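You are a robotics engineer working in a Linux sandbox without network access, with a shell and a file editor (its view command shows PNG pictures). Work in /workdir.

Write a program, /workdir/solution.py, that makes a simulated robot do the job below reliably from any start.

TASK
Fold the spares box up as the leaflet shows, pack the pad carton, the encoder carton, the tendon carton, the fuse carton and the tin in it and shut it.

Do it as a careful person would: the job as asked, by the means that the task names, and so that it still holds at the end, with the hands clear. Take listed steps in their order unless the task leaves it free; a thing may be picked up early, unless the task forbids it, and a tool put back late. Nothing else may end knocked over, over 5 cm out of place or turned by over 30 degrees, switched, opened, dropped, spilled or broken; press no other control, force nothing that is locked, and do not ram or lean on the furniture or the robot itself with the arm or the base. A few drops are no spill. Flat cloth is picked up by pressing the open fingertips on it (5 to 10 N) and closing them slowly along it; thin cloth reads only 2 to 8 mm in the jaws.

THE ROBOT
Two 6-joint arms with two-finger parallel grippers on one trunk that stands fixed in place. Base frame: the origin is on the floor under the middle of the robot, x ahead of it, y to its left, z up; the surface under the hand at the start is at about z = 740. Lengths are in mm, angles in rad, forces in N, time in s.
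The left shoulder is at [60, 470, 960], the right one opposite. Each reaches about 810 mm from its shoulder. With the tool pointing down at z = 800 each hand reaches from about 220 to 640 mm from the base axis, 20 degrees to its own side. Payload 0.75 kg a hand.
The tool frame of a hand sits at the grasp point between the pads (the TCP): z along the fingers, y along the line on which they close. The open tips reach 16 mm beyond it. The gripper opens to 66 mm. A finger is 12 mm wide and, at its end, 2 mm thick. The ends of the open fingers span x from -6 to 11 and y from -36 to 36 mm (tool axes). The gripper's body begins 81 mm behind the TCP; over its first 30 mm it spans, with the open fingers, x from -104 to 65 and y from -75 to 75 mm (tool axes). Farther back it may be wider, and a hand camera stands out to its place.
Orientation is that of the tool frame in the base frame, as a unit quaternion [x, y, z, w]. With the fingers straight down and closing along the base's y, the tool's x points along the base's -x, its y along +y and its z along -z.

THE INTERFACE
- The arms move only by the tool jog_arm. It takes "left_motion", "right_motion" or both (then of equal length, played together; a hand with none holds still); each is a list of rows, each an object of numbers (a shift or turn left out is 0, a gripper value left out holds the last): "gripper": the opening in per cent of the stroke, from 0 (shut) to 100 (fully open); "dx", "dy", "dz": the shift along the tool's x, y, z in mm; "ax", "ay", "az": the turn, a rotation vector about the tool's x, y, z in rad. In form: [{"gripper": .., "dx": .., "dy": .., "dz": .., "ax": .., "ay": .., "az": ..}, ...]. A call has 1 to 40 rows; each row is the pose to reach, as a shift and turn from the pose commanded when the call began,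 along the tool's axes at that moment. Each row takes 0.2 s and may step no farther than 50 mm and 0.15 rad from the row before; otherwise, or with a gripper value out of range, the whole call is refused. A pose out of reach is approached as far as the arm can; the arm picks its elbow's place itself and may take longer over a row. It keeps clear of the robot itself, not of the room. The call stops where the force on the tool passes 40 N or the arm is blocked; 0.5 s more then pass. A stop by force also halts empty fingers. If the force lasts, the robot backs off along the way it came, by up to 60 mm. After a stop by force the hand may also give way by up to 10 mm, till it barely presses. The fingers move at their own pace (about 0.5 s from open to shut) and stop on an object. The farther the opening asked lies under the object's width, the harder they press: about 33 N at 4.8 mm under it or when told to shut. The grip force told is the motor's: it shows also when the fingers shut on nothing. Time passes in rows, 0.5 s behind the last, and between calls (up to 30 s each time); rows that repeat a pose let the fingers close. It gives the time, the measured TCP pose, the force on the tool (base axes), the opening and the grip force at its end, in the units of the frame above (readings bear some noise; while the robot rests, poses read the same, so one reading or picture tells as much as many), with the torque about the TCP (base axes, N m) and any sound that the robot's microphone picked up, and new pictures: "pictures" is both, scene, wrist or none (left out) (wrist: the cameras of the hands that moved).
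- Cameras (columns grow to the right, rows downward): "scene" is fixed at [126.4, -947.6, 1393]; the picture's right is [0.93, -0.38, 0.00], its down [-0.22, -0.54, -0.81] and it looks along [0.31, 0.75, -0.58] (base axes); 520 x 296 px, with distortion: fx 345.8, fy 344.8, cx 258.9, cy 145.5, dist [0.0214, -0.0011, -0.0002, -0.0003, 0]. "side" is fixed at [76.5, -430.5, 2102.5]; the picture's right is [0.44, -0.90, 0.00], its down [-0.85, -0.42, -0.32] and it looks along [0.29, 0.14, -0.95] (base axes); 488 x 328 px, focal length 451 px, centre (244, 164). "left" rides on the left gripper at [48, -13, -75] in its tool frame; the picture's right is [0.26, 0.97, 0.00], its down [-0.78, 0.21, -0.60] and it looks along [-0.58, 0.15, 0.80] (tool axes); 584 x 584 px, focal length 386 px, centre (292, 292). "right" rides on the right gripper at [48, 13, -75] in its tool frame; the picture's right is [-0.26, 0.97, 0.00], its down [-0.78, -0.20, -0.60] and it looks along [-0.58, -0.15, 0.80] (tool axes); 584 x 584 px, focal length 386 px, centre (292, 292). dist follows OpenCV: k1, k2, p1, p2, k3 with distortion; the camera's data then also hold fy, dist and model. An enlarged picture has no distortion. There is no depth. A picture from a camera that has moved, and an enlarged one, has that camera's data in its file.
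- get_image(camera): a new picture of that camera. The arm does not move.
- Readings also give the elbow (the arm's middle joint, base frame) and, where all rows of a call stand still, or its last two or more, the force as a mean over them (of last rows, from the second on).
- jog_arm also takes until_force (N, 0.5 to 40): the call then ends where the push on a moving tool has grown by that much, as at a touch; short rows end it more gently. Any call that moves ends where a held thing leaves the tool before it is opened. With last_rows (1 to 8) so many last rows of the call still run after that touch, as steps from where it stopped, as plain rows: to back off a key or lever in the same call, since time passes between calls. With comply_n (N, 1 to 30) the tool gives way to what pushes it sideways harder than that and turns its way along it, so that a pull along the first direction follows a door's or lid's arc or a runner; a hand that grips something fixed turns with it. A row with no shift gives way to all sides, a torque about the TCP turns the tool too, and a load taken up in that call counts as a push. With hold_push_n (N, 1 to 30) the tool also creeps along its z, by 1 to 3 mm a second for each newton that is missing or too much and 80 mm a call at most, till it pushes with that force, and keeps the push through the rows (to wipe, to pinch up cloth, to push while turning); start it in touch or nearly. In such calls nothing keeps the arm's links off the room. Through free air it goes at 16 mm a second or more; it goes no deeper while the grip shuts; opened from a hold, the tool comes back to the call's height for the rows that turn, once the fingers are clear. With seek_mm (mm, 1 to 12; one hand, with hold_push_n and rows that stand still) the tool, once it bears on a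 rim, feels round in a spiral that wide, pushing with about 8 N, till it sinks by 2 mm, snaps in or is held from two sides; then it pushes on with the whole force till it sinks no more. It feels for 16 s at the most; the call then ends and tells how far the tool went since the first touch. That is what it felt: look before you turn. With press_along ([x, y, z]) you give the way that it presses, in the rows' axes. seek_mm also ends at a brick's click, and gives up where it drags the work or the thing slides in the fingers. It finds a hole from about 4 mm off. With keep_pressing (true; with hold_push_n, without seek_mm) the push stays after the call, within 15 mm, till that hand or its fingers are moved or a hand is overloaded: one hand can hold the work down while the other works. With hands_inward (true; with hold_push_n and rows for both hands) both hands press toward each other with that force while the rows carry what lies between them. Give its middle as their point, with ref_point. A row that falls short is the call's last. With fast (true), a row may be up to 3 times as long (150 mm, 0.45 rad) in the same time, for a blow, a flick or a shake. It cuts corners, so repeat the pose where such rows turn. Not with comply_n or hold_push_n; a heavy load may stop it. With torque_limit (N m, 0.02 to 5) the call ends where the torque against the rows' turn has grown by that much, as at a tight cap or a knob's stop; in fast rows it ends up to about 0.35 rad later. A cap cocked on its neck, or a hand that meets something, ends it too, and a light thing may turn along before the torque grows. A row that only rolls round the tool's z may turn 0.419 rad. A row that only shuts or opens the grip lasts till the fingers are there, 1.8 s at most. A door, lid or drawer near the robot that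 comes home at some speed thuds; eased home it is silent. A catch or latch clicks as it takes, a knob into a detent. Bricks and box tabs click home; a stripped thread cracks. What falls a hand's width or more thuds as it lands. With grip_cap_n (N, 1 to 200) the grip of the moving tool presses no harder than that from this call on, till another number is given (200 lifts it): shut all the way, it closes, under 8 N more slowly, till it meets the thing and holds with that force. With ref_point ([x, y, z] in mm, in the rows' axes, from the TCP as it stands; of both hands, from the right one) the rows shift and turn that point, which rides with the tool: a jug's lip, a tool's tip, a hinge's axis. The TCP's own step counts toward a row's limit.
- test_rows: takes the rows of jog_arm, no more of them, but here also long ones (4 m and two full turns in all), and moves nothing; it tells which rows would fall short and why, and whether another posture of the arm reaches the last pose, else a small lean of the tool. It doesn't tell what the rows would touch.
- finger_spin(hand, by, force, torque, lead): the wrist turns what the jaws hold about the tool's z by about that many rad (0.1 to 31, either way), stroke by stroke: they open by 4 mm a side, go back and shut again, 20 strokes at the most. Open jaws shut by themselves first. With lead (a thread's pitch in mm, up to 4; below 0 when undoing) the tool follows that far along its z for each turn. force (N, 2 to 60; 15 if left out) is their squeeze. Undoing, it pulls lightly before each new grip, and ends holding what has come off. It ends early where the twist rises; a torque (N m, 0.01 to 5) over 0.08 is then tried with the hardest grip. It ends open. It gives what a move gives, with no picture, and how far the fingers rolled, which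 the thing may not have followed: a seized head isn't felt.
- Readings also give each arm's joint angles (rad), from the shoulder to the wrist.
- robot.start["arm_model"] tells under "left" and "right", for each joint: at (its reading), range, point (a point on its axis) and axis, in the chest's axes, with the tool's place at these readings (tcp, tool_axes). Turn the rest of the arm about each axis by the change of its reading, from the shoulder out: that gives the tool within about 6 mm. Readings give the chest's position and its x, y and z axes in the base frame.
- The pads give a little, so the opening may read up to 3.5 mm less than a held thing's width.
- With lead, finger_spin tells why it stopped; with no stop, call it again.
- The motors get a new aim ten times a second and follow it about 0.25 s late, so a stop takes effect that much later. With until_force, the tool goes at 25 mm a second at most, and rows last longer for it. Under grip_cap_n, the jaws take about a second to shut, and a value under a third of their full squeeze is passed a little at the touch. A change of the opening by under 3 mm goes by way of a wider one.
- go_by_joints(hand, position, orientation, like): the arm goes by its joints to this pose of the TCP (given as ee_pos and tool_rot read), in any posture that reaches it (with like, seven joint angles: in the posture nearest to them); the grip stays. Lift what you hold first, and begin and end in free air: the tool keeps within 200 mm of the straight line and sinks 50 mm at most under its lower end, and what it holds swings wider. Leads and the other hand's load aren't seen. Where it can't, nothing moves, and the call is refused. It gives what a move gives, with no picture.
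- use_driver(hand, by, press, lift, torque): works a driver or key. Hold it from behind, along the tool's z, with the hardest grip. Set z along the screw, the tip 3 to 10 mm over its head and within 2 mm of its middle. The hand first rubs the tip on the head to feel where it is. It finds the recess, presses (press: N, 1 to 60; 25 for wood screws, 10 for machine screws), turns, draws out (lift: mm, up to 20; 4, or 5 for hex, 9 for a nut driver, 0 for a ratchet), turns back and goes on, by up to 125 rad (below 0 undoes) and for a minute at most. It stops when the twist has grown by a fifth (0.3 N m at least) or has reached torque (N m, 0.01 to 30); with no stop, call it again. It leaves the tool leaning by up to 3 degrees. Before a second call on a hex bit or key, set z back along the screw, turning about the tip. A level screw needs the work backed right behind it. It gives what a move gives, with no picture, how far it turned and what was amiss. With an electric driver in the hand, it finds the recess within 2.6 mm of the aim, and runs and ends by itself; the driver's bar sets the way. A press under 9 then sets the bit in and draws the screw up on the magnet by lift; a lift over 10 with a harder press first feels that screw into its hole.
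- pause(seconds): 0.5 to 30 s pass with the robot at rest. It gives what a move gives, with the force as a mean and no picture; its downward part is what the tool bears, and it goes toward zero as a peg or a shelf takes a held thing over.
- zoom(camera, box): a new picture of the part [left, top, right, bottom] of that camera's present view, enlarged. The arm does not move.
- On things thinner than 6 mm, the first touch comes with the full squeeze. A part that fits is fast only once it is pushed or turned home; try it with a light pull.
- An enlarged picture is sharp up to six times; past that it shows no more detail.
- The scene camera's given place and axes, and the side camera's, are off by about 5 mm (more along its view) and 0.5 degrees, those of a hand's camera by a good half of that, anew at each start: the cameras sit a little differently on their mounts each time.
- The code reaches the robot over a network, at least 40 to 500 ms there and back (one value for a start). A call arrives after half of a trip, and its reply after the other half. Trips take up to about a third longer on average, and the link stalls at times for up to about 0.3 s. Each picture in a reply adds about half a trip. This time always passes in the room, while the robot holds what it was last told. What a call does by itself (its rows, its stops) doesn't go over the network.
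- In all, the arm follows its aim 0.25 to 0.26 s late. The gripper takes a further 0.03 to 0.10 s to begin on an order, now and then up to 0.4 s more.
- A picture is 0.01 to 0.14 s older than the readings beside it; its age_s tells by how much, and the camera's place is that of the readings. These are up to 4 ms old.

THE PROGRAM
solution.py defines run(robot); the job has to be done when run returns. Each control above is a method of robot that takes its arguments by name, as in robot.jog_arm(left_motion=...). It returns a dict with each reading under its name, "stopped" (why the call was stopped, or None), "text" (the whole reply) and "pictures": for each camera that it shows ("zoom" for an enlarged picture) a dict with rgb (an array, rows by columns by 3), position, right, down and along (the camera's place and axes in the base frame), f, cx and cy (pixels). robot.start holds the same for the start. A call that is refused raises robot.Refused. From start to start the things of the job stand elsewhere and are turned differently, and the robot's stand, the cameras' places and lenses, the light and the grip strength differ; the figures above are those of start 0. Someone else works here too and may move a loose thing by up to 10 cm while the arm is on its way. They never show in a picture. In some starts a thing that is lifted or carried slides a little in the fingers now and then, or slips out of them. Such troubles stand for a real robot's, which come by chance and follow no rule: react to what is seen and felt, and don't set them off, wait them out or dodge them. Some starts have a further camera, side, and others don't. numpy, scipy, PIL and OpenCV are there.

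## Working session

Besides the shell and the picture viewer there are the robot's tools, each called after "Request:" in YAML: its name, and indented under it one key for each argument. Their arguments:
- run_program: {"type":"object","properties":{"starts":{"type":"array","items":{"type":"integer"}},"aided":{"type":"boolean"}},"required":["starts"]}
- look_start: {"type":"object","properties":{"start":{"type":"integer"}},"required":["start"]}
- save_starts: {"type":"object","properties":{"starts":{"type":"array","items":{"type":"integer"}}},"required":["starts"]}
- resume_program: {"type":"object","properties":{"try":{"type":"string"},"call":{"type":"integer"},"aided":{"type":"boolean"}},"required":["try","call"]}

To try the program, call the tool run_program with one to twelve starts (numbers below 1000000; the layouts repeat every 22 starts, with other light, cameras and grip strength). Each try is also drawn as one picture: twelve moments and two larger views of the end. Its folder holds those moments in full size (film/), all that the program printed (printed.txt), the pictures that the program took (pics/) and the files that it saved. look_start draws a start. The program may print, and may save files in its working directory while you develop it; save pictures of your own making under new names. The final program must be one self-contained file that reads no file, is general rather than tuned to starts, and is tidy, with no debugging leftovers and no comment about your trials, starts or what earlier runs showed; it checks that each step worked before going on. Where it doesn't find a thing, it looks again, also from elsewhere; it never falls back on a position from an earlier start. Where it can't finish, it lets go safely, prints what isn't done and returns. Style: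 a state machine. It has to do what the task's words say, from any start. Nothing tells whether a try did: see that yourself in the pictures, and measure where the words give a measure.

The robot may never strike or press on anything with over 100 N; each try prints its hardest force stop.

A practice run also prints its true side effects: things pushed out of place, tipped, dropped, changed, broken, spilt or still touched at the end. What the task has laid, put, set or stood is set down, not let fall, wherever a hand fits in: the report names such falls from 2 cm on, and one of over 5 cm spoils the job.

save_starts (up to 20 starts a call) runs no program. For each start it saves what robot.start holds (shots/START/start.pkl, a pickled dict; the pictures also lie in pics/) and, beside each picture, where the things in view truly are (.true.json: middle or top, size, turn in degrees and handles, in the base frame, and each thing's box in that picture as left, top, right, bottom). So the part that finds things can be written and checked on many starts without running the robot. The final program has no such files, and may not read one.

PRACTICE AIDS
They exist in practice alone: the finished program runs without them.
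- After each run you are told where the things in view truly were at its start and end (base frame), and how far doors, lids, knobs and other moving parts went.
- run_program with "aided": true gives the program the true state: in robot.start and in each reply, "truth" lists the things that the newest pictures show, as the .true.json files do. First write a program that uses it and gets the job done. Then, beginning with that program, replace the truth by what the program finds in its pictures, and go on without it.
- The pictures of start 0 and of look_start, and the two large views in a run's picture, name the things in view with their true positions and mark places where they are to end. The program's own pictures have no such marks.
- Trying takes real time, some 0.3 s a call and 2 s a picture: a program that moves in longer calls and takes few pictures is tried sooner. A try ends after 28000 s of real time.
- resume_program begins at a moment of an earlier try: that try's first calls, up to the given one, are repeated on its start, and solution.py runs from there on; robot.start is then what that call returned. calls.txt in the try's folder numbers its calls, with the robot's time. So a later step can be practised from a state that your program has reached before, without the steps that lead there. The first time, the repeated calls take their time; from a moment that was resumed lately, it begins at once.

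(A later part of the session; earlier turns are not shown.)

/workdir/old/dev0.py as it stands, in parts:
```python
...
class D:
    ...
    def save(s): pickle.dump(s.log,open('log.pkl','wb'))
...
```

Request:
run_program:
  starts: [176,177,178,179,180,181,182,183,184,185]
  aided: false

```text
start 176: the program ran to its end; ended at 1872 s after 991 calls; force stops 0; side effects: none; picture: runs/099_start176/film.png
truly, at the start (base frame, mm): spares box middle [360.0, -265.0, 742.0], turned -152.0 degrees; pad carton middle [457.0, 20.0, 749.0], turned -128.0 degrees; spares box inside top [361.0, -267.0, 743.0], turned -152.0 degrees; encoder carton middle [557.0, -66.0, 750.0], turned 175.0 degrees; tendon carton middle [582.0, 55.0, 749.0], turned 145.0 degrees; fuse carton middle [351.0, 91.0, 749.0], turned -154.0 degrees; tin middle [485.0, -106.0, 749.0], turned 98.0 degrees; spares box left front ear middle [403.0, -116.0, 742.0], turned to -0.0 degrees (shut 90.0, open 0.0); spares box inner wall middle [281.0, -115.0, 742.0], turned to 0.0 degrees (shut 90.0, open 0.0); spares box back wall middle [412.0, -364.0, 742.0], turned to -0.1 degrees (shut 90.0, open 0.0); spares box left side middle [455.0, -215.0, 742.0], turned to -0.0 degrees (shut 90.0, open 0.0); spares box wall top middle [295.0, -140.0, 742.0], turned to -0.0 degrees (shut 90.0, open 0.0); spares box left back ear middle [507.0, -314.0, 742.0], turned to -0.0 degrees (shut 90.0, open 0.0); spares box right side middle [265.0, -315.0, 742.0], turned to -0.0 degrees (shut 90.0, open 0.0); spares box front wall middle [308.0, -166.0, 742.0], turned to -0.0 degrees (shut 90.0, open 0.0); spares box right back ear middle [317.0, -414.0, 742.0], turned to -0.0 degrees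 (shut 90.0, open 0.0)
truly, at the end (base frame, mm): spares box middle [358.0, -24.0, 741.0], turned -176.0 degrees; pad carton middle [600.0, -200.0, 749.0], turned -105.0 degrees; spares box inside top [358.0, -26.0, 743.0], turned -176.0 degrees; encoder carton middle [558.0, -392.0, 750.0], turned 139.0 degrees; tendon carton middle [582.0, 55.0, 749.0], turned 145.0 degrees; fuse carton middle [552.0, 160.0, 749.0], turned -152.0 degrees; tin middle [603.0, -301.0, 749.0], turned 98.0 degrees; spares box lid flap middle [378.0, -345.0, 741.0], turned to 0.0 degrees (shut 90.0, open 0.0); spares box right lid wing middle [275.0, -252.0, 742.0], turned to 0.2 degrees (shut 90.0, open 0.0); spares box lid middle [372.0, -243.0, 741.0], turned to 0.0 degrees (shut 90.0, open 0.0); spares box left lid wing middle [469.0, -240.0, 742.0], turned to 0.2 degrees (shut 90.0, open 0.0); spares box back wall middle [365.0, -136.0, 741.0], turned to -0.0 degrees (shut 90.0, open 0.0); spares box right back ear middle [310.0, -113.0, 767.0], turned to 84.0 degrees (shut 90.0, open 0.0); spares box left back ear middle [417.0, -106.0, 767.0], turned to 84.3 degrees (shut 90.0, open 0.0); spares box wall top middle [353.0, 60.0, 793.0], turned to 87.2 degrees (shut 90.0, open 0.0); spares box front wall middle [353.0, 63.0, 767.0], turned to 89.4 degrees (shut 90.0, open 0.0)
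truly, parts that move: spares box left front ear turns from 90 (shut) to 0 (open) degrees: -0 at the start, -9.9 to 150.2 on the way, 89.6 at the end; spares box inner wall turns from 90 (shut) to 0 (open) degrees: 0 at the start, -0.1 to 111.7 on the way, 91.9 at the end; spares box back wall turns from 90 (shut) to 0 (open) degrees: -0.1 at the start, -0.6 to 1.2 on the way, -0 at the end; spares box left side turns from 90 (shut) to 0 (open) degrees: -0 at the start, -0 to 141.1 on the way, 89.2 at the end; spares box wall top turns from 90 (shut) to 0 (open) degrees: -0 at the start, -0.1 to 90.3 on the way, 87.2 at the end; spares box left back ear turns from 90 (shut) to 0 (open) degrees: -0 at the start, -10.1 to 150.8 on the way, 84.3 at the end; spares box right side turns from 90 (shut) to 0 (open) degrees: -0 at the start, -0 to 141.9 on the way, 89.2 at the end; spares box front wall turns from 90 (shut) to 0 (open) degrees: -0 at the start, -0.2 to 90.5 on the way, 89.4 at the end
Trouble with the front wall: the box does not look as it should.
Not done: the front wall; the lid's wings and flap; the back wall; the packing; shutting the lid; getting the lid's wings inside.

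start 177: the program ran to its end; ended at 1346 s after 621 calls; force stops 0; side effects: none; picture: runs/099_start177/film.png
truly, at the start (base frame, mm): spares box middle [414.0, -131.0, 741.0], turned 167.0 degrees; pad carton middle [397.0, 126.0, 749.0], turned -133.0 degrees; spares box inside top [414.0, -132.0, 743.0], turned 167.0 degrees; encoder carton middle [493.0, 282.0, 750.0], turned -4.0 degrees; tendon carton middle [570.0, 101.0, 749.0], turned 128.0 degrees; fuse carton middle [304.0, 121.0, 749.0], turned -138.0 degrees; tin middle [586.0, 221.0, 749.0], turned 96.0 degrees; spares box right front ear middle [336.0, 4.0, 741.0], turned to -0.0 degrees (shut 90.0, open 0.0); spares box right side middle [310.0, -106.0, 741.0], turned to -0.0 degrees (shut 90.0, open 0.0); spares box front wall middle [440.0, -22.0, 741.0], turned to -0.0 degrees (shut 90.0, open 0.0); spares box wall top middle [447.0, 7.0, 741.0], turned to -0.0 degrees (shut 90.0, open 0.0); spares box inner wall middle [454.0, 34.0, 741.0], turned to -0.0 degrees (shut 90.0, open 0.0); spares box right back ear middle [284.0, -215.0, 741.0], turned to 0.0 degrees (shut 90.0, open 0.0); spares box back wall middle [388.0, -240.0, 741.0], turned to -0.0 degrees (shut 90.0, open 0.0); spares box left front ear middle [544.0, -46.0, 741.0], turned to -0.0 degrees (shut 90.0, open 0.0); spares box left side middle [518.0, -156.0, 741.0], turned to -0.0 degrees (shut 90.0, open 0.0)
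truly, at the end (base frame, mm): spares box middle [383.0, -28.0, 741.0], turned 179.0 degrees; pad carton middle [349.0, -63.0, 752.0], turned 88.0 degrees; spares box inside top [383.0, -30.0, 743.0], turned 179.0 degrees; encoder carton middle [410.0, -79.0, 753.0], turned -89.0 degrees; fuse carton middle [412.0, 16.0, 752.0], turned 179.0 degrees; tin middle [414.0, -33.0, 752.0], turned 5.0 degrees; tennis ball middle [343.0, -583.0, 777.0], turned -48.0 degrees; small white tray middle [343.0, -583.0, 751.0], turned -48.0 degrees; spares box back wall middle [381.0, -116.0, 767.0], turned to 88.7 degrees (shut 90.0, open 0.0); spares box right back ear middle [328.0, -111.0, 767.0], turned to 89.5 degrees (shut 90.0, open 0.0); spares box left back ear middle [435.0, -113.0, 767.0], turned to 89.5 degrees (shut 90.0, open 0.0); spares box wall top middle [385.0, 55.0, 793.0], turned to 78.7 degrees (shut 90.0, open 0.0); spares box right front ear middle [333.0, 56.0, 767.0], turned to 89.6 degrees (shut 90.0, open 0.0); spares box front wall middle [385.0, 58.0, 767.0], turned to 89.6 degrees (shut 90.0, open 0.0); spares box lid middle [383.0, -35.0, 789.0], turned to 93.7 degrees (shut 90.0, open 0.0); spares box inner wall middle [385.0, 51.0, 769.0], turned to 100.3 degrees (shut 90.0, open 0.0)
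truly, parts that move: spares box right front ear turns from 90 (shut) to 0 (open) degrees: -0 at the start, -15.8 to 150.4 on the way, 89.6 at the end; spares box right side turns from 90 (shut) to 0 (open) degrees: -0 at the start, -0 to 141.9 on the way, 89.5 at the end; spares box front wall turns from 90 (shut) to 0 (open) degrees: -0 at the start, -0.2 to 90.5 on the way, 89.6 at the end; spares box wall top turns from 90 (shut) to 0 (open) degrees: -0 at the start, -0 to 81.6 on the way, 78.7 at the end; spares box inner wall turns from 90 (shut) to 0 (open) degrees: -0 at the start, -0 to 121.6 on the way, 100.3 at the end; spares box right back ear turns from 90 (shut) to 0 (open) degrees: 0 at the start, -15.8 to 150.3 on the way, 89.5 at the end; spares box back wall turns from 90 (shut) to 0 (open) degrees: -0 at the start, -0.4 to 90.5 on the way, 88.7 at the end; spares box left front ear turns from 90 (shut) to 0 (open) degrees: -0 at the start, -9.4 to 147.8 on the way, 89.6 at the end
The box is folded, packed and shut.

start 178: the program ran to its end; ended at 1451 s after 705 calls; force stops 0; side effects: none; picture: runs/099_start178/film.png
truly, at the start (base frame, mm): spares box middle [433.0, -151.0, 741.0], turned 176.0 degrees; pad carton middle [326.0, 60.0, 749.0], turned 157.0 degrees; spares box inside top [433.0, -153.0, 743.0], turned 176.0 degrees; encoder carton middle [505.0, 153.0, 750.0], turned 67.0 degrees; tendon carton middle [325.0, 253.0, 749.0], turned 34.0 degrees; fuse carton middle [578.0, 156.0, 749.0], turned -41.0 degrees; tin middle [371.0, 164.0, 749.0], turned -116.0 degrees; spares box right side middle [326.0, -143.0, 741.0], turned to -0.0 degrees (shut 90.0, open 0.0); spares box right front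 ear middle [335.0, -31.0, 741.0], turned to -0.0 degrees (shut 90.0, open 0.0); spares box front wall middle [441.0, -39.0, 741.0], turned to -0.0 degrees (shut 90.0, open 0.0); spares box wall top middle [444.0, -10.0, 741.0], turned to -0.0 degrees (shut 90.0, open 0.0); spares box inner wall middle [446.0, 18.0, 741.0], turned to -0.0 degrees (shut 90.0, open 0.0); spares box right back ear middle [318.0, -254.0, 741.0], turned to 0.0 degrees (shut 90.0, open 0.0); spares box back wall middle [424.0, -263.0, 741.0], turned to -0.0 degrees (shut 90.0, open 0.0); spares box left side middle [540.0, -159.0, 741.0], turned to -0.0 degrees (shut 90.0, open 0.0); spares box left front ear middle [548.0, -47.0, 741.0], turned to -0.0 degrees (shut 90.0, open 0.0)
truly, at the end (base frame, mm): spares box middle [377.0, -34.0, 741.0], turned 180.0 degrees; pad carton middle [345.0, -75.0, 752.0], turned 90.0 degrees; spares box inside top [377.0, -36.0, 743.0], turned 180.0 degrees; encoder carton middle [406.0, -89.0, 753.0], turned 89.0 degrees; tendon carton middle [343.0, -1.0, 752.0], turned -90.0 degrees; fuse carton middle [404.0, 9.0, 752.0], turned -179.0 degrees; tin middle [404.0, -34.0, 752.0], turned 140.0 degrees; tennis ball middle [546.0, -552.0, 777.0], turned -73.0 degrees; small white tray middle [546.0, -552.0, 751.0], turned -73.0 degrees; spares box right back ear middle [324.0, -118.0, 767.0], turned to 89.6 degrees (shut 90.0, open 0.0); spares box back wall middle [377.0, -121.0, 767.0], turned to 89.9 degrees (shut 90.0, open 0.0); spares box left back ear middle [430.0, -118.0, 767.0], turned to 89.6 degrees (shut 90.0, open 0.0); spares box wall top middle [377.0, 49.0, 793.0], turned to 77.2 degrees (shut 90.0, open 0.0); spares box front wall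 middle [377.0, 53.0, 767.0], turned to 89.6 degrees (shut 90.0, open 0.0); spares box right front ear middle [325.0, 49.0, 767.0], turned to 89.6 degrees (shut 90.0, open 0.0); spares box inner wall middle [377.0, 46.0, 769.0], turned to 101.8 degrees (shut 90.0, open 0.0)
truly, parts that move: spares box right side turns from 90 (shut) to 0 (open) degrees: -0 at the start, -0 to 140.5 on the way, 89.4 at the end; spares box right front ear turns from 90 (shut) to 0 (open) degrees: -0 at the start, -12.3 to 151 on the way, 89.6 at the end; spares box front wall turns from 90 (shut) to 0 (open) degrees: -0 at the start, -0.2 to 92 on the way, 89.6 at the end; spares box wall top turns from 90 (shut) to 0 (open) degrees: -0 at the start, -0 to 80.8 on the way, 77.2 at the end; spares box inner wall turns from 90 (shut) to 0 (open) degrees: -0 at the start, -0 to 122.1 on the way, 101.8 at the end; spares box right back ear turns from 90 (shut) to 0 (open) degrees: 0 at the start, -12.3 to 150.9 on the way, 89.6 at the end; spares box back wall turns from 90 (shut) to 0 (open) degrees: -0 at the start, -0.7 to 90.5 on the way, 89.9 at the end; spares box left side turns from 90 (shut) to 0 (open) degrees: -0 at the start, -0 to 138.3 on the way, 89.4 at the end
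The box is folded, packed and shut.

start 179: the program ran to its end; ended at 1236 s after 674 calls; force stops 1, the hardest at 40 N; side effects: none; picture: runs/099_start179/film.png
truly, at the start (base frame, mm): spares box middle [423.0, -46.0, 742.0], turned 175.0 degrees; pad carton middle [346.0, 125.0, 752.0], turned -156.0 degrees; spares box inside top [423.0, -48.0, 743.0], turned 175.0 degrees; encoder carton middle [336.0, 265.0, 750.0], turned -65.0 degrees; tendon carton middle [499.0, 131.0, 752.0], turned 133.0 degrees; fuse carton middle [623.0, 122.0, 749.0], turned 138.0 degrees; tin middle [435.0, 266.0, 749.0], turned -168.0 degrees; spares box right side middle [316.0, -37.0, 742.0], turned to -0.0 degrees (shut 90.0, open 0.0); spares box right back ear middle [307.0, -149.0, 741.0], turned to 0.0 degrees (shut 90.0, open 0.0); spares box back wall middle [414.0, -158.0, 741.0], turned to 0.0 degrees (shut 90.0, open 0.0); spares box right front ear middle [325.0, 75.0, 741.0], turned to -0.0 degrees (shut 90.0, open 0.0); spares box right lid wing middle [309.0, -260.0, 741.0], turned to 0.0 degrees (shut 90.0, open 0.0); spares box front wall middle [432.0, 66.0, 741.0], turned to -0.0 degrees (shut 90.0, open 0.0); spares box lid middle [405.0, -265.0, 741.0], turned to 0.0 degrees (shut 90.0, open 0.0); spares box left side middle [530.0, -55.0, 741.0], turned to -0.0 degrees (shut 90.0, open 0.0); spares box left back ear middle [521.0, -166.0, 741.0], turned to 0.0 degrees (shut 90.0, open 0.0)
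truly, at the end (base frame, mm): spares box middle [400.0, -29.0, 741.0], turned 180.0 degrees; pad carton middle [365.0, -66.0, 752.0], turned 89.0 degrees; spares box inside top [400.0, -31.0, 743.0], turned 180.0 degrees; encoder carton middle [427.0, -78.0, 753.0], turned 90.0 degrees; tendon carton middle [365.0, 1.0, 752.0], turned 89.0 degrees; fuse carton middle [427.0, 15.0, 752.0], turned -1.0 degrees; tin middle [429.0, -31.0, 752.0], turned -93.0 degrees; tennis ball middle [502.0, -581.0, 777.0], turned -54.0 degrees; small white tray middle [502.0, -581.0, 751.0], turned -54.0 degrees; spares box back wall middle [400.0, -117.0, 767.0], turned to 87.7 degrees (shut 90.0, open 0.0); spares box left back ear middle [453.0, -112.0, 767.0], turned to 90.0 degrees (shut 90.0, open 0.0); spares box wall top middle [401.0, 55.0, 793.0], turned to 75.3 degrees (shut 90.0, open 0.0); spares box right front ear middle [349.0, 55.0, 767.0], turned to 89.6 degrees (shut 90.0, open 0.0); spares box front wall middle [401.0, 58.0, 767.0], turned to 89.7 degrees (shut 90.0, open 0.0); spares box inner wall middle [401.0, 51.0, 769.0], turned to 103.6 degrees (shut 90.0, open 0.0); spares box lid flap middle [401.0, 46.0, 765.0], turned to 85.2 degrees (shut 90.0, open 0.0)
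truly, parts that move: spares box right side turns from 90 (shut) to 0 (open) degrees: -0 at the start, -0 to 143.2 on the way, 89.6 at the end; spares box right back ear turns from 90 (shut) to 0 (open) degrees: 0 at the start, -18.7 to 150.4 on the way, 90.1 at the end; spares box back wall turns from 90 (shut) to 0 (open) degrees: 0 at the start, -0.8 to 90.5 on the way, 87.7 at the end; spares box right front ear turns from 90 (shut) to 0 (open) degrees: -0 at the start, -18.8 to 149.7 on the way, 89.6 at the end; spares box right lid wing turns from 90 (shut) to 0 (open) degrees: 0 at the start, 0 to 160.3 on the way, 89.6 at the end; spares box front wall turns from 90 (shut) to 0 (open) degrees: -0 at the start, -0.2 to 90.7 on the way, 89.7 at the end; spares box lid turns from 90 (shut) to 0 (open) degrees: 0 at the start, -1 to 94.6 on the way, 94.6 at the end; spares box left side turns from 90 (shut) to 0 (open) degrees: -0 at the start, -0 to 140.8 on the way, 89.6 at the end
Trouble with the side walls: stopped in row 2 (right hand): the force on the tool passed its limit at 40 N (the readings are from after the stop); the commanded pose is now the measured one.
The box is folded, packed and shut.

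start 180: the program ran to its end; ended at 1213 s after 652 calls; force stops 0; side effects: none; picture: runs/099_start180/film.png
truly, at the start (base frame, mm): spares box middle [492.0, -37.0, 741.0], turned -173.0 degrees; pad carton middle [297.0, 30.0, 749.0], turned -177.0 degrees; spares box inside top [493.0, -38.0, 743.0], turned -173.0 degrees; encoder carton middle [364.0, 302.0, 750.0], turned -13.0 degrees; tendon carton middle [441.0, 218.0, 749.0], turned -11.0 degrees; fuse carton middle [581.0, 275.0, 749.0], turned 168.0 degrees; tin middle [582.0, 161.0, 749.0], turned 108.0 degrees; spares box right side middle [386.0, -50.0, 741.0], turned to -0.0 degrees (shut 90.0, open 0.0); spares box right front ear middle [373.0, 62.0, 741.0], turned to -0.0 degrees (shut 90.0, open 0.0); spares box right back ear middle [400.0, -161.0, 741.0], turned to 0.0 degrees (shut 90.0, open 0.0); spares box inner wall middle [472.0, 132.0, 741.0], turned to -0.0 degrees (shut 90.0, open 0.0); spares box wall top middle [475.0, 103.0, 741.0], turned to -0.0 degrees (shut 90.0, open 0.0); spares box front wall middle [479.0, 75.0, 741.0], turned to -0.0 degrees (shut 90.0, open 0.0); spares box back wall middle [506.0, -148.0, 741.0], turned to -0.0 degrees (shut 90.0, open 0.0); spares box right lid wing middle [423.0, -269.0, 741.0], turned to 0.0 degrees (shut 90.0, open 0.0); spares box left front ear middle [585.0, 88.0, 741.0], turned to -0.0 degrees (shut 90.0, open 0.0)
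truly, at the end (base frame, mm): spares box middle [394.0, -40.0, 741.0], turned 179.0 degrees; pad carton middle [362.0, -79.0, 752.0], turned -92.0 degrees; encoder carton middle [425.0, -97.0, 753.0], turned 89.0 degrees; tendon carton middle [361.0, -3.0, 752.0], turned -90.0 degrees; fuse carton middle [424.0, 1.0, 752.0], turned -180.0 degrees; tin middle [422.0, -40.0, 752.0], turned -58.0 degrees; tennis ball middle [598.0, -525.0, 777.0], turned -125.0 degrees; spares box right back ear middle [339.0, -122.0, 767.0], turned to 90.0 degrees (shut 90.0, open 0.0); spares box back wall middle [392.0, -128.0, 767.0], turned to 88.1 degrees (shut 90.0, open 0.0); spares box left back ear middle [445.0, -124.0, 767.0], turned to 90.3 degrees (shut 90.0, open 0.0); small white tray middle [598.0, -525.0, 751.0], turned -125.0 degrees; servo motor middle [382.0, -720.0, 762.0], turned 80.0 degrees; spares box wall top middle [396.0, 43.0, 793.0], turned to 74.7 degrees (shut 90.0, open 0.0); spares box right front ear middle [343.0, 44.0, 767.0], turned to 89.6 degrees (shut 90.0, open 0.0); spares box front wall middle [396.0, 47.0, 767.0], turned to 89.7 degrees (shut 90.0, open 0.0); spares box lid middle [394.0, -47.0, 789.0], turned to 94.1 degrees (shut 90.0, open 0.0)
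truly, parts that move: spares box right side turns from 90 (shut) to 0 (open) degrees: -0 at the start, -0 to 141 on the way, 89.6 at the end; spares box right front ear turns from 90 (shut) to 0 (open) degrees: -0 at the start, -13.3 to 149.6 on the way, 89.6 at the end; spares box right back ear turns from 90 (shut) to 0 (open) degrees: 0 at the start, -13.2 to 149.8 on the way, 90 at the end; spares box inner wall turns from 90 (shut) to 0 (open) degrees: -0 at the start, -0 to 122.3 on the way, 104.2 at the end; spares box wall top turns from 90 (shut) to 0 (open) degrees: -0 at the start, -0 to 80.4 on the way, 74.7 at the end; spares box front wall turns from 90 (shut) to 0 (open) degrees: -0 at the start, -0.2 to 90.6 on the way, 89.7 at the end; spares box back wall turns from 90 (shut) to 0 (open) degrees: -0 at the start, -0.4 to 90.5 on the way, 88.1 at the end; spares box right lid wing turns from 90 (shut) to 0 (open) degrees: 0 at the start, 0 to 160 on the way, 89.8 at the end
The box is folded, packed and shut.

start 181: the program ran to its end; ended at 1411 s after 668 calls; force stops 0; side effects: none; picture: runs/099_start181/film.png
truly, at the start (base frame, mm): spares box middle [371.0, -184.0, 741.0], turned 178.0 degrees; pad carton middle [295.0, 175.0, 749.0], turned 79.0 degrees; spares box inside top [371.0, -186.0, 743.0], turned 178.0 degrees; encoder carton middle [600.0, 189.0, 750.0], turned -59.0 degrees; tendon carton middle [464.0, 200.0, 749.0], turned 20.0 degrees; fuse carton middle [532.0, 72.0, 749.0], turned 26.0 degrees; tin middle [321.0, -14.0, 752.0], turned 163.0 degrees; spares box right side middle [264.0, -180.0, 741.0], turned to 0.0 degrees (shut 90.0, open 0.0); spares box front wall middle [376.0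, -72.0, 741.0], turned to -0.0 degrees (shut 90.0, open 0.0); spares box right front ear middle [269.0, -67.0, 741.0], turned to 0.0 degrees (shut 90.0, open 0.0); spares box wall top middle [377.0, -43.0, 741.0], turned to 0.0 degrees (shut 90.0, open 0.0); spares box inner wall middle [378.0, -15.0, 741.0], turned to 0.0 degrees (shut 90.0, open 0.0); spares box back wall middle [367.0, -296.0, 741.0], turned to -0.0 degrees (shut 90.0, open 0.0); spares box right back ear middle [260.0, -292.0, 741.0], turned to 0.0 degrees (shut 90.0, open 0.0); spares box left side middle [478.0, -188.0, 741.0], turned to -0.0 degrees (shut 90.0, open 0.0); spares box left front ear middle [483.0, -76.0, 742.0], turned to -0.0 degrees (shut 90.0, open 0.0)
truly, at the end (base frame, mm): spares box middle [384.0, -49.0, 741.0], turned -180.0 degrees; pad carton middle [351.0, -91.0, 752.0], turned 90.0 degrees; encoder carton middle [414.0, -97.0, 753.0], turned -90.0 degrees; tendon carton middle [348.0, -15.0, 752.0], turned -89.0 degrees; fuse carton middle [408.0, -4.0, 752.0], turned 2.0 degrees; tin middle [410.0, -46.0, 752.0], turned -120.0 degrees; spares box right back ear middle [331.0, -133.0, 767.0], turned to 89.5 degrees (shut 90.0, open 0.0); spares box back wall middle [384.0, -137.0, 767.0], turned to 87.6 degrees (shut 90.0, open 0.0); spares box left back ear middle [437.0, -133.0, 767.0], turned to 89.5 degrees (shut 90.0, open 0.0); tennis ball middle [475.0, -680.0, 777.0], turned -70.0 degrees; small white tray middle [475.0, -680.0, 751.0], turned -70.0 degrees; spares box lid middle [384.0, -56.0, 790.0], turned to 94.4 degrees (shut 90.0, open 0.0); spares box right lid wing middle [307.0, -54.0, 770.0], turned to 89.5 degrees (shut 90.0, open 0.0); spares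 box right side middle [302.0, -49.0, 767.0], turned to 89.6 degrees (shut 90.0, open 0.0); spares box wall top middle [384.0, 34.0, 793.0], turned to 76.3 degrees (shut 90.0, open 0.0); spares box front wall middle [384.0, 37.0, 767.0], turned to 89.6 degrees (shut 90.0, open 0.0)
truly, parts that move: spares box right side turns from 90 (shut) to 0 (open) degrees: 0 at the start, 0 to 138.9 on the way, 89.6 at the end; spares box front wall turns from 90 (shut) to 0 (open) degrees: -0 at the start, -0.2 to 91.4 on the way, 89.6 at the end; spares box right front ear turns from 90 (shut) to 0 (open) degrees: 0 at the start, -8.9 to 149.9 on the way, 89.6 at the end; spares box wall top turns from 90 (shut) to 0 (open) degrees: 0 at the start, 0 to 80.3 on the way, 76.3 at the end; spares box inner wall turns from 90 (shut) to 0 (open) degrees: 0 at the start, 0 to 124.8 on the way, 102.7 at the end; spares box back wall turns from 90 (shut) to 0 (open) degrees: -0 at the start, -0.8 to 90.5 on the way, 87.6 at the end; spares box right back ear turns from 90 (shut) to 0 (open) degrees: 0 at the start, -8.9 to 150.2 on the way, 89.5 at the end; spares box left side turns from 90 (shut) to 0 (open) degrees: -0 at the start, -0 to 138.4 on the way, 89.6 at the end
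Trouble with the front wall: the box does not look as it should.
The box is folded, packed and shut.

start 182: the program ran to its end; ended at 1204 s after 648 calls; force stops 0; side effects: none; picture: runs/099_start182/film.png
truly, at the start (base frame, mm): spares box middle [298.0, -95.0, 741.0], turned 179.0 degrees; pad carton middle [347.0, 42.0, 752.0], turned 13.0 degrees; spares box inside top [298.0, -97.0, 743.0], turned 179.0 degrees; encoder carton middle [342.0, 181.0, 750.0], turned 88.0 degrees; tendon carton middle [472.0, 109.0, 749.0], turned -129.0 degrees; fuse carton middle [510.0, 32.0, 749.0], turned 48.0 degrees; tin middle [556.0, 110.0, 749.0], turned -86.0 degrees; spares box left side middle [405.0, -97.0, 741.0], turned to 0.0 degrees (shut 90.0, open 0.0); spares box left back ear middle [403.0, -209.0, 741.0], turned to 0.0 degrees (shut 90.0, open 0.0); spares box back wall middle [296.0, -207.0, 741.0], turned to -0.0 degrees (shut 90.0, open 0.0); spares box left front ear middle [407.0, 15.0, 741.0], turned to 0.0 degrees (shut 90.0, open 0.0); spares box left lid wing middle [390.0, -320.0, 741.0], turned to 0.0 degrees (shut 90.0, open 0.0); spares box lid middle [293.0, -314.0, 741.0], turned to 0.0 degrees (shut 90.0, open 0.0); spares box front wall middle [300.0, 17.0, 741.0], turned to -0.0 degrees (shut 90.0, open 0.0); spares box inner wall middle [302.0, 75.0, 741.0], turned to 0.0 degrees (shut 90.0, open 0.0); spares box wall top middle [301.0, 46.0, 741.0], turned to 0.0 degrees (shut 90.0, open 0.0)
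truly, at the end (base frame, mm): spares box middle [373.0, -30.0, 741.0], turned -177.0 degrees; pad carton middle [341.0, -70.0, 752.0], turned 94.0 degrees; spares box inside top [373.0, -31.0, 743.0], turned -177.0 degrees; encoder carton middle [405.0, -83.0, 753.0], turned 94.0 degrees; tendon carton middle [336.0, 3.0, 752.0], turned -87.0 degrees; fuse carton middle [399.0, 16.0, 752.0], turned 3.0 degrees; tin middle [400.0, -31.0, 752.0], turned -128.0 degrees; tennis ball middle [335.0, -631.0, 777.0], turned -80.0 degrees; small white tray middle [335.0, -631.0, 751.0], turned -80.0 degrees; spares box right back ear middle [324.0, -115.0, 767.0], turned to 89.4 degrees (shut 90.0, open 0.0); spares box back wall middle [377.0, -117.0, 767.0], turned to 87.6 degrees (shut 90.0, open 0.0); spares box left back ear middle [430.0, -111.0, 767.0], turned to 89.4 degrees (shut 90.0, open 0.0); spares box wall top middle [369.0, 54.0, 793.0], turned to 76.6 degrees (shut 90.0, open 0.0); spares box front wall middle [369.0, 57.0, 767.0], turned to 89.6 degrees (shut 90.0, open 0.0); spares box right front ear middle [317.0, 51.0, 767.0], turned to 89.6 degrees (shut 90.0, open 0.0); spares box inner wall middle [370.0, 50.0, 769.0], turned to 102.4 degrees (shut 90.0, open 0.0)
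truly, parts that move: spares box left side turns from 90 (shut) to 0 (open) degrees: 0 at the start, 0 to 141.7 on the way, 89.5 at the end; spares box left back ear turns from 90 (shut) to 0 (open) degrees: 0 at the start, -11.4 to 150 on the way, 89.4 at the end; spares box back wall turns from 90 (shut) to 0 (open) degrees: -0 at the start, -0.9 to 90.5 on the way, 87.6 at the end; spares box left front ear turns from 90 (shut) to 0 (open) degrees: 0 at the start, -11.2 to 150.5 on the way, 89.6 at the end; spares box left lid wing turns from 90 (shut) to 0 (open) degrees: 0 at the start, 0 to 161.9 on the way, 90.5 at the end; spares box lid turns from 90 (shut) to 0 (open) degrees: 0 at the start, -0.9 to 93.7 on the way, 93.7 at the end; spares box front wall turns from 90 (shut) to 0 (open) degrees: -0 at the start, -0.2 to 90.5 on the way, 89.6 at the end; spares box inner wall turns from 90 (shut) to 0 (open) degrees: 0 at the start, 0 to 121 on the way, 102.4 at the end
The box is folded, packed and shut.

start 183: the program ran to its end; ended at 1251 s after 663 calls; force stops 0; side effects: none; picture: runs/099_start183/film.png
truly, at the start (base frame, mm): spares box middle [396.0, -54.0, 741.0], turned 146.0 degrees; pad carton middle [369.0, 223.0, 749.0], turned 24.0 degrees; spares box inside top [395.0, -56.0, 743.0], turned 146.0 degrees; encoder carton middle [613.0, 313.0, 750.0], turned 175.0 degrees; tendon carton middle [595.0, 81.0, 749.0], turned -71.0 degrees; fuse carton middle [371.0, 323.0, 749.0], turned 136.0 degrees; tin middle [273.0, 168.0, 749.0], turned 133.0 degrees; spares box right back ear middle [245.0, -86.0, 741.0], turned to 0.0 degrees (shut 90.0, open 0.0); spares box right side middle [307.0, 6.0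, 741.0], turned to 0.0 degrees (shut 90.0, open 0.0); spares box back wall middle [333.0, -147.0, 741.0], turned to -0.0 degrees (shut 90.0, open 0.0); spares box right lid wing middle [191.0, -184.0, 741.0], turned to 0.0 degrees (shut 90.0, open 0.0); spares box right front ear middle [371.0, 99.0, 741.0], turned to -0.0 degrees (shut 90.0, open 0.0); spares box lid middle [272.0, -235.0, 741.0], turned to 0.0 degrees (shut 90.0, open 0.0); spares box front wall middle [459.0, 39.0, 741.0], turned to -0.0 degrees (shut 90.0, open 0.0); spares box left back ear middle [421.0, -207.0, 741.0], turned to 0.0 degrees (shut 90.0, open 0.0); spares box left side middle [485.0, -115.0, 741.0], turned to -0.0 degrees (shut 90.0, open 0.0)
truly, at the end (base frame, mm): spares box middle [373.0, -37.0, 741.0], turned 180.0 degrees; pad carton middle [338.0, -76.0, 752.0], turned -90.0 degrees; encoder carton middle [402.0, -85.0, 753.0], turned 90.0 degrees; tendon carton middle [338.0, -4.0, 752.0], turned -90.0 degrees; fuse carton middle [399.0, 10.0, 752.0], turned 1.0 degrees; tin middle [401.0, -37.0, 752.0], turned 118.0 degrees; tennis ball middle [413.0, -526.0, 777.0], turned -99.0 degrees; small white tray middle [413.0, -526.0, 751.0], turned -99.0 degrees; spares box back wall middle [372.0, -125.0, 767.0], turned to 87.6 degrees (shut 90.0, open 0.0); spares box right back ear middle [319.0, -120.0, 767.0], turned to 89.4 degrees (shut 90.0, open 0.0); spares box left back ear middle [426.0, -121.0, 767.0], turned to 89.4 degrees (shut 90.0, open 0.0); spares box wall top middle [373.0, 46.0, 793.0], turned to 82.6 degrees (shut 90.0, open 0.0); spares box lid middle [373.0, -44.0, 791.0], turned to 93.2 degrees (shut 90.0, open 0.0); tendon spool middle [422.0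, -720.0, 746.0], turned -90.0 degrees; spares box front wall middle [373.0, 50.0, 767.0], turned to 89.5 degrees (shut 90.0, open 0.0); spares box right lid wing middle [295.0, -41.0, 772.0], turned to 89.3 degrees (shut 90.0, open 0.0)
truly, parts that move: spares box right back ear turns from 90 (shut) to 0 (open) degrees: 0 at the start, -12.2 to 149.4 on the way, 89.4 at the end; spares box right side turns from 90 (shut) to 0 (open) degrees: 0 at the start, 0 to 140.5 on the way, 89.4 at the end; spares box back wall turns from 90 (shut) to 0 (open) degrees: -0 at the start, -1 to 90.5 on the way, 87.6 at the end; spares box right lid wing turns from 90 (shut) to 0 (open) degrees: 0 at the start, 0 to 159.3 on the way, 89.3 at the end; spares box right front ear turns from 90 (shut) to 0 (open) degrees: -0 at the start, -12.2 to 150.4 on the way, 89.6 at the end; spares box lid turns from 90 (shut) to 0 (open) degrees: 0 at the start, -1 to 93.2 on the way, 93.2 at the end; spares box front wall turns from 90 (shut) to 0 (open) degrees: -0 at the start, -0.2 to 90.2 on the way, 89.5 at the end; spares box left back ear turns from 90 (shut) to 0 (open) degrees: 0 at the start, -10.5 to 150.1 on the way, 89.4 at the end
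The box is folded, packed and shut.

start 184: the program ran to its end; ended at 1475 s after 707 calls; force stops 1, the hardest at 40 N; side effects: none; picture: runs/099_start184/film.png
truly, at the start (base frame, mm): spares box middle [391.0, -302.0, 742.0], turned 175.0 degrees; pad carton middle [405.0, 127.0, 749.0], turned 98.0 degrees; spares box inside top [391.0, -303.0, 743.0], turned 175.0 degrees; encoder carton middle [332.0, -40.0, 750.0], turned -93.0 degrees; tendon carton middle [459.0, -50.0, 749.0], turned -121.0 degrees; fuse carton middle [598.0, 90.0, 749.0], turned -162.0 degrees; tin middle [597.0, -19.0, 749.0], turned 109.0 degrees; spares box front wall middle [401.0, -190.0, 742.0], turned to -0.0 degrees (shut 90.0, open 0.0); spares box wall top middle [403.0, -161.0, 742.0], turned to -0.0 degrees (shut 90.0, open 0.0); spares box inner wall middle [406.0, -133.0, 742.0], turned to 0.0 degrees (shut 90.0, open 0.0); spares box right front ear middle [294.0, -180.0, 742.0], turned to -0.0 degrees (shut 90.0, open 0.0); spares box left front ear middle [507.0, -199.0, 742.0], turned to -0.0 degrees (shut 90.0, open 0.0); spares box right side middle [284.0, -292.0, 742.0], turned to -0.0 degrees (shut 90.0, open 0.0); spares box left side middle [498.0, -311.0, 742.0], turned to -0.0 degrees (shut 90.0, open 0.0); spares box back wall middle [381.0, -413.0, 742.0], turned to -0.1 degrees (shut 90.0, open 0.0); spares box right back ear middle [274.0, -403.0, 742.0], turned to -0.0 degrees (shut 90.0, open 0.0)
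truly, at the end (base frame, mm): spares box middle [383.0, -30.0, 741.0], turned 179.0 degrees; pad carton middle [348.0, -72.0, 752.0], turned 89.0 degrees; spares box inside top [383.0, -32.0, 743.0], turned 179.0 degrees; encoder carton middle [414.0, -83.0, 753.0], turned -93.0 degrees; fuse carton middle [412.0, 10.0, 752.0], turned 179.0 degrees; spares box back wall middle [382.0, -117.0, 767.0], turned to 89.7 degrees (shut 90.0, open 0.0); spares box right back ear middle [329.0, -113.0, 767.0], turned to 89.6 degrees (shut 90.0, open 0.0); spares box left back ear middle [435.0, -114.0, 767.0], turned to 90.1 degrees (shut 90.0, open 0.0); spares box wall top middle [384.0, 53.0, 793.0], turned to 77.3 degrees (shut 90.0, open 0.0); spares box right front ear middle [332.0, 54.0, 767.0], turned to 89.6 degrees (shut 90.0, open 0.0); spares box front wall middle [384.0, 57.0, 767.0], turned to 89.6 degrees (shut 90.0, open 0.0); spares box lid middle [383.0, -35.0, 790.0], turned to 92.0 degrees (shut 90.0, open 0.0); spares box inner wall middle [384.0, 50.0, 769.0], turned to 101.7 degrees (shut 90.0, open 0.0); spares box lid flap middle [384.0, 46.0, 767.0], turned to 88.2 degrees (shut 90.0, open 0.0); spares box left front ear middle [436.0, 53.0, 767.0], turned to 89.6 degrees (shut 90.0, open 0.0); spares box right lid wing middle [306.0, -32.0, 770.0], turned to 91.2 degrees (shut 90.0, open 0.0)
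truly, parts that move: spares box front wall turns from 90 (shut) to 0 (open) degrees: -0 at the start, -0.2 to 90.5 on the way, 89.6 at the end; spares box wall top turns from 90 (shut) to 0 (open) degrees: -0 at the start, -0 to 81.6 on the way, 77.3 at the end; spares box inner wall turns from 90 (shut) to 0 (open) degrees: 0 at the start, 0 to 126.6 on the way, 101.7 at the end; spares box right front ear turns from 90 (shut) to 0 (open) degrees: -0 at the start, -13.8 to 150.7 on the way, 89.6 at the end; spares box left front ear turns from 90 (shut) to 0 (open) degrees: -0 at the start, -9.2 to 148.3 on the way, 89.6 at the end; spares box right side turns from 90 (shut) to 0 (open) degrees: -0 at the start, -0 to 141.3 on the way, 89.4 at the end; spares box left side turns from 90 (shut) to 0 (open) degrees: -0 at the start, -0 to 140.8 on the way, 89.4 at the end; spares box back wall turns from 90 (shut) to 0 (open) degrees: -0.1 at the start, -1.3 to 90.5 on the way, 89.7 at the end
Trouble with the lid's wings and flap: stopped in row 8 (right hand): the force on the tool passed its limit at 40 N (the readings are from after the stop); the commanded pose is now the measured one.
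The box is folded, packed and shut.

start 185: the program ran to its end; ended at 1450 s after 759 calls; force stops 1, the hardest at 40 N; side effects: none; picture: runs/099_start185/film.png
truly, at the start (base frame, mm): spares box middle [463.0, -95.0, 741.0], turned -148.0 degrees; pad carton middle [331.0, 226.0, 749.0], turned 51.0 degrees; spares box inside top [464.0, -97.0, 743.0], turned -148.0 degrees; encoder carton middle [486.0, 315.0, 750.0], turned -170.0 degrees; tendon carton middle [711.0, 259.0, 749.0], turned 135.0 degrees; fuse carton middle [324.0, 130.0, 749.0], turned 73.0 degrees; tin middle [412.0, 277.0, 749.0], turned -93.0 degrees; spares box right front ear middle [313.0, -56.0, 741.0], turned to -0.0 degrees (shut 90.0, open 0.0); spares box inner wall middle [374.0, 49.0, 741.0], turned to -0.0 degrees (shut 90.0, open 0.0); spares box wall top middle [389.0, 25.0, 741.0], turned to -0.0 degrees (shut 90.0, open 0.0); spares box front wall middle [404.0, 0.0, 741.0], turned to -0.0 degrees (shut 90.0, open 0.0); spares box right side middle [372.0, -151.0, 741.0], turned to -0.0 degrees (shut 90.0, open 0.0); spares box left front ear middle [495.0, 57.0, 741.0], turned to -0.0 degrees (shut 90.0, open 0.0); spares box right back ear middle [431.0, -247.0, 741.0], turned to 0.0 degrees (shut 90.0, open 0.0); spares box left side middle [554.0, -39.0, 741.0], turned to -0.0 degrees (shut 90.0, open 0.0); spares box back wall middle [522.0, -191.0, 741.0], turned to -0.0 degrees (shut 90.0, open 0.0)
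truly, at the end (base frame, mm): spares box middle [378.0, -40.0, 741.0], turned -179.0 degrees; pad carton middle [347.0, -80.0, 752.0], turned 91.0 degrees; spares box inside top [378.0, -41.0, 743.0], turned -179.0 degrees; encoder carton middle [410.0, -90.0, 753.0], turned 91.0 degrees; tendon carton middle [345.0, -4.0, 752.0], turned 92.0 degrees; fuse carton middle [406.0, 5.0, 752.0], turned 2.0 degrees; tin middle [407.0, -38.0, 752.0], turned -106.0 degrees; spares box right back ear middle [327.0, -124.0, 767.0], turned to 89.4 degrees (shut 90.0, open 0.0); tennis ball middle [595.0, -499.0, 777.0], turned -61.0 degrees; spares box back wall middle [380.0, -127.0, 767.0], turned to 87.6 degrees (shut 90.0, open 0.0); spares box left back ear middle [433.0, -122.0, 767.0], turned to 89.4 degrees (shut 90.0, open 0.0); small white tray middle [595.0, -499.0, 751.0], turned -61.0 degrees; servo motor middle [382.0, -720.0, 762.0], turned 80.0 degrees; spares box wall top middle [377.0, 44.0, 794.0], turned to 73.2 degrees (shut 90.0, open 0.0); spares box lid middle [378.0, -47.0, 790.0], turned to 94.3 degrees (shut 90.0, open 0.0); spares box front wall middle [377.0, 47.0, 767.0], turned to 89.7 degrees (shut 90.0, open 0.0)
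truly, parts that move: spares box right front ear turns from 90 (shut) to 0 (open) degrees: -0 at the start, -12.5 to 150 on the way, 89.6 at the end; spares box inner wall turns from 90 (shut) to 0 (open) degrees: -0 at the start, -0 to 133.5 on the way, 105.7 at the end; spares box wall top turns from 90 (shut) to 0 (open) degrees: -0 at the start, -0 to 79.5 on the way, 73.2 at the end; spares box front wall turns from 90 (shut) to 0 (open) degrees: -0 at the start, -0.2 to 92.8 on the way, 89.7 at the end; spares box right side turns from 90 (shut) to 0 (open) degrees: -0 at the start, -0 to 140.6 on the way, 89.6 at the end; spares box left front ear turns from 90 (shut) to 0 (open) degrees: -0 at the start, -6.3 to 150 on the way, 89.6 at the end; spares box right back ear turns from 90 (shut) to 0 (open) degrees: 0 at the start, -12.5 to 150.1 on the way, 89.4 at the end; spares box left side turns from 90 (shut) to 0 (open) degrees: -0 at the start, -0 to 137.7 on the way, 89.6 at the end
Trouble with the lid's wings and flap: stopped in row 8 (right hand): the force on the tool passed its limit at 40 N (the readings are from after the stop); the commanded pose is now the measured one.
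Trouble with the packing: stopped in row 2 (left hand): the held thing left the tool; the commanded pose is now the measured one.
The box is folded, packed and shut.
```

```bash
cd /workdir && cmp solution.py runs/099_start185/solution.py && echo same && python3 - <<'E'
import glob,os,json,numpy as np
from PIL import Image,ImageDraw
ends={177:(383,-28),178:(377,-34),179:(400,-29),180:(394,-40),181:(384,-49),182:(373,-30),183:(373,-37),184:(383,-30),185:(378,-40)}
def crop(p,c,half,z):
    d=json.load(open(p[:-3]+'json')); R=np.array([d['right'],d['down'],d['along']]); q=R@(np.array([*c,z])-d['position'])
    if q[2]<50: return None
    u,v=q[0]/q[2]*d['f']+d['cx'],q[1]/q[2]*d['f']+d['cy']; h=half/q[2]*d['f']; im=Image.open(p).convert('RGB')
    return im.crop((int(u-h),int(v-h),int(u+h),int(v+h))).resize((240,240)),(u,v,im.size,d)
S=Image.new('RGB',(240*6,240*6))
for k,(s,c) in enumerate(ends.items()):
    ps=sorted(glob.glob(f'runs/099_start{s}/pics/*.png'),key=lambda p:int(os.path.basename(p).split('_')[0]))
    best=None
    for p in ps[-32:]:
        if 'scene' in p: continue
        r=crop(p,c,120,760)
        if r is None: continue
        a=np.array(r[0]).astype(float)[40:200,40:200]; Rr,G,B=a[...,0],a[...,1],a[...,2]
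        sc=min(((Rr>1.9*G)&(Rr>50)).sum(),((B>1.4*Rr)&(B>50)).sum(),((G>1.35*Rr)&(G>40)).sum(),((G>2.3*B)&(Rr>90)).sum())
        if best is None or sc>best[0]: best=(sc,r[0],p)
    i=max(i for i,p in enumerate(ps) if 'scene' in p)
    ims=[best[1]]+[crop(p,c,165,780)[0] for p in ps[i:i+3]]
    for j,im in enumerate(ims):
        n=4*k+j; ImageDraw.Draw(im).text((3,3),f'{s} '+('contents','scene','right','left')[j],fill=(255,255,0)); S.paste(im,(240*(n%6),240*(n//6)))
S.save('out/b.png')
E
```

```text
same
```

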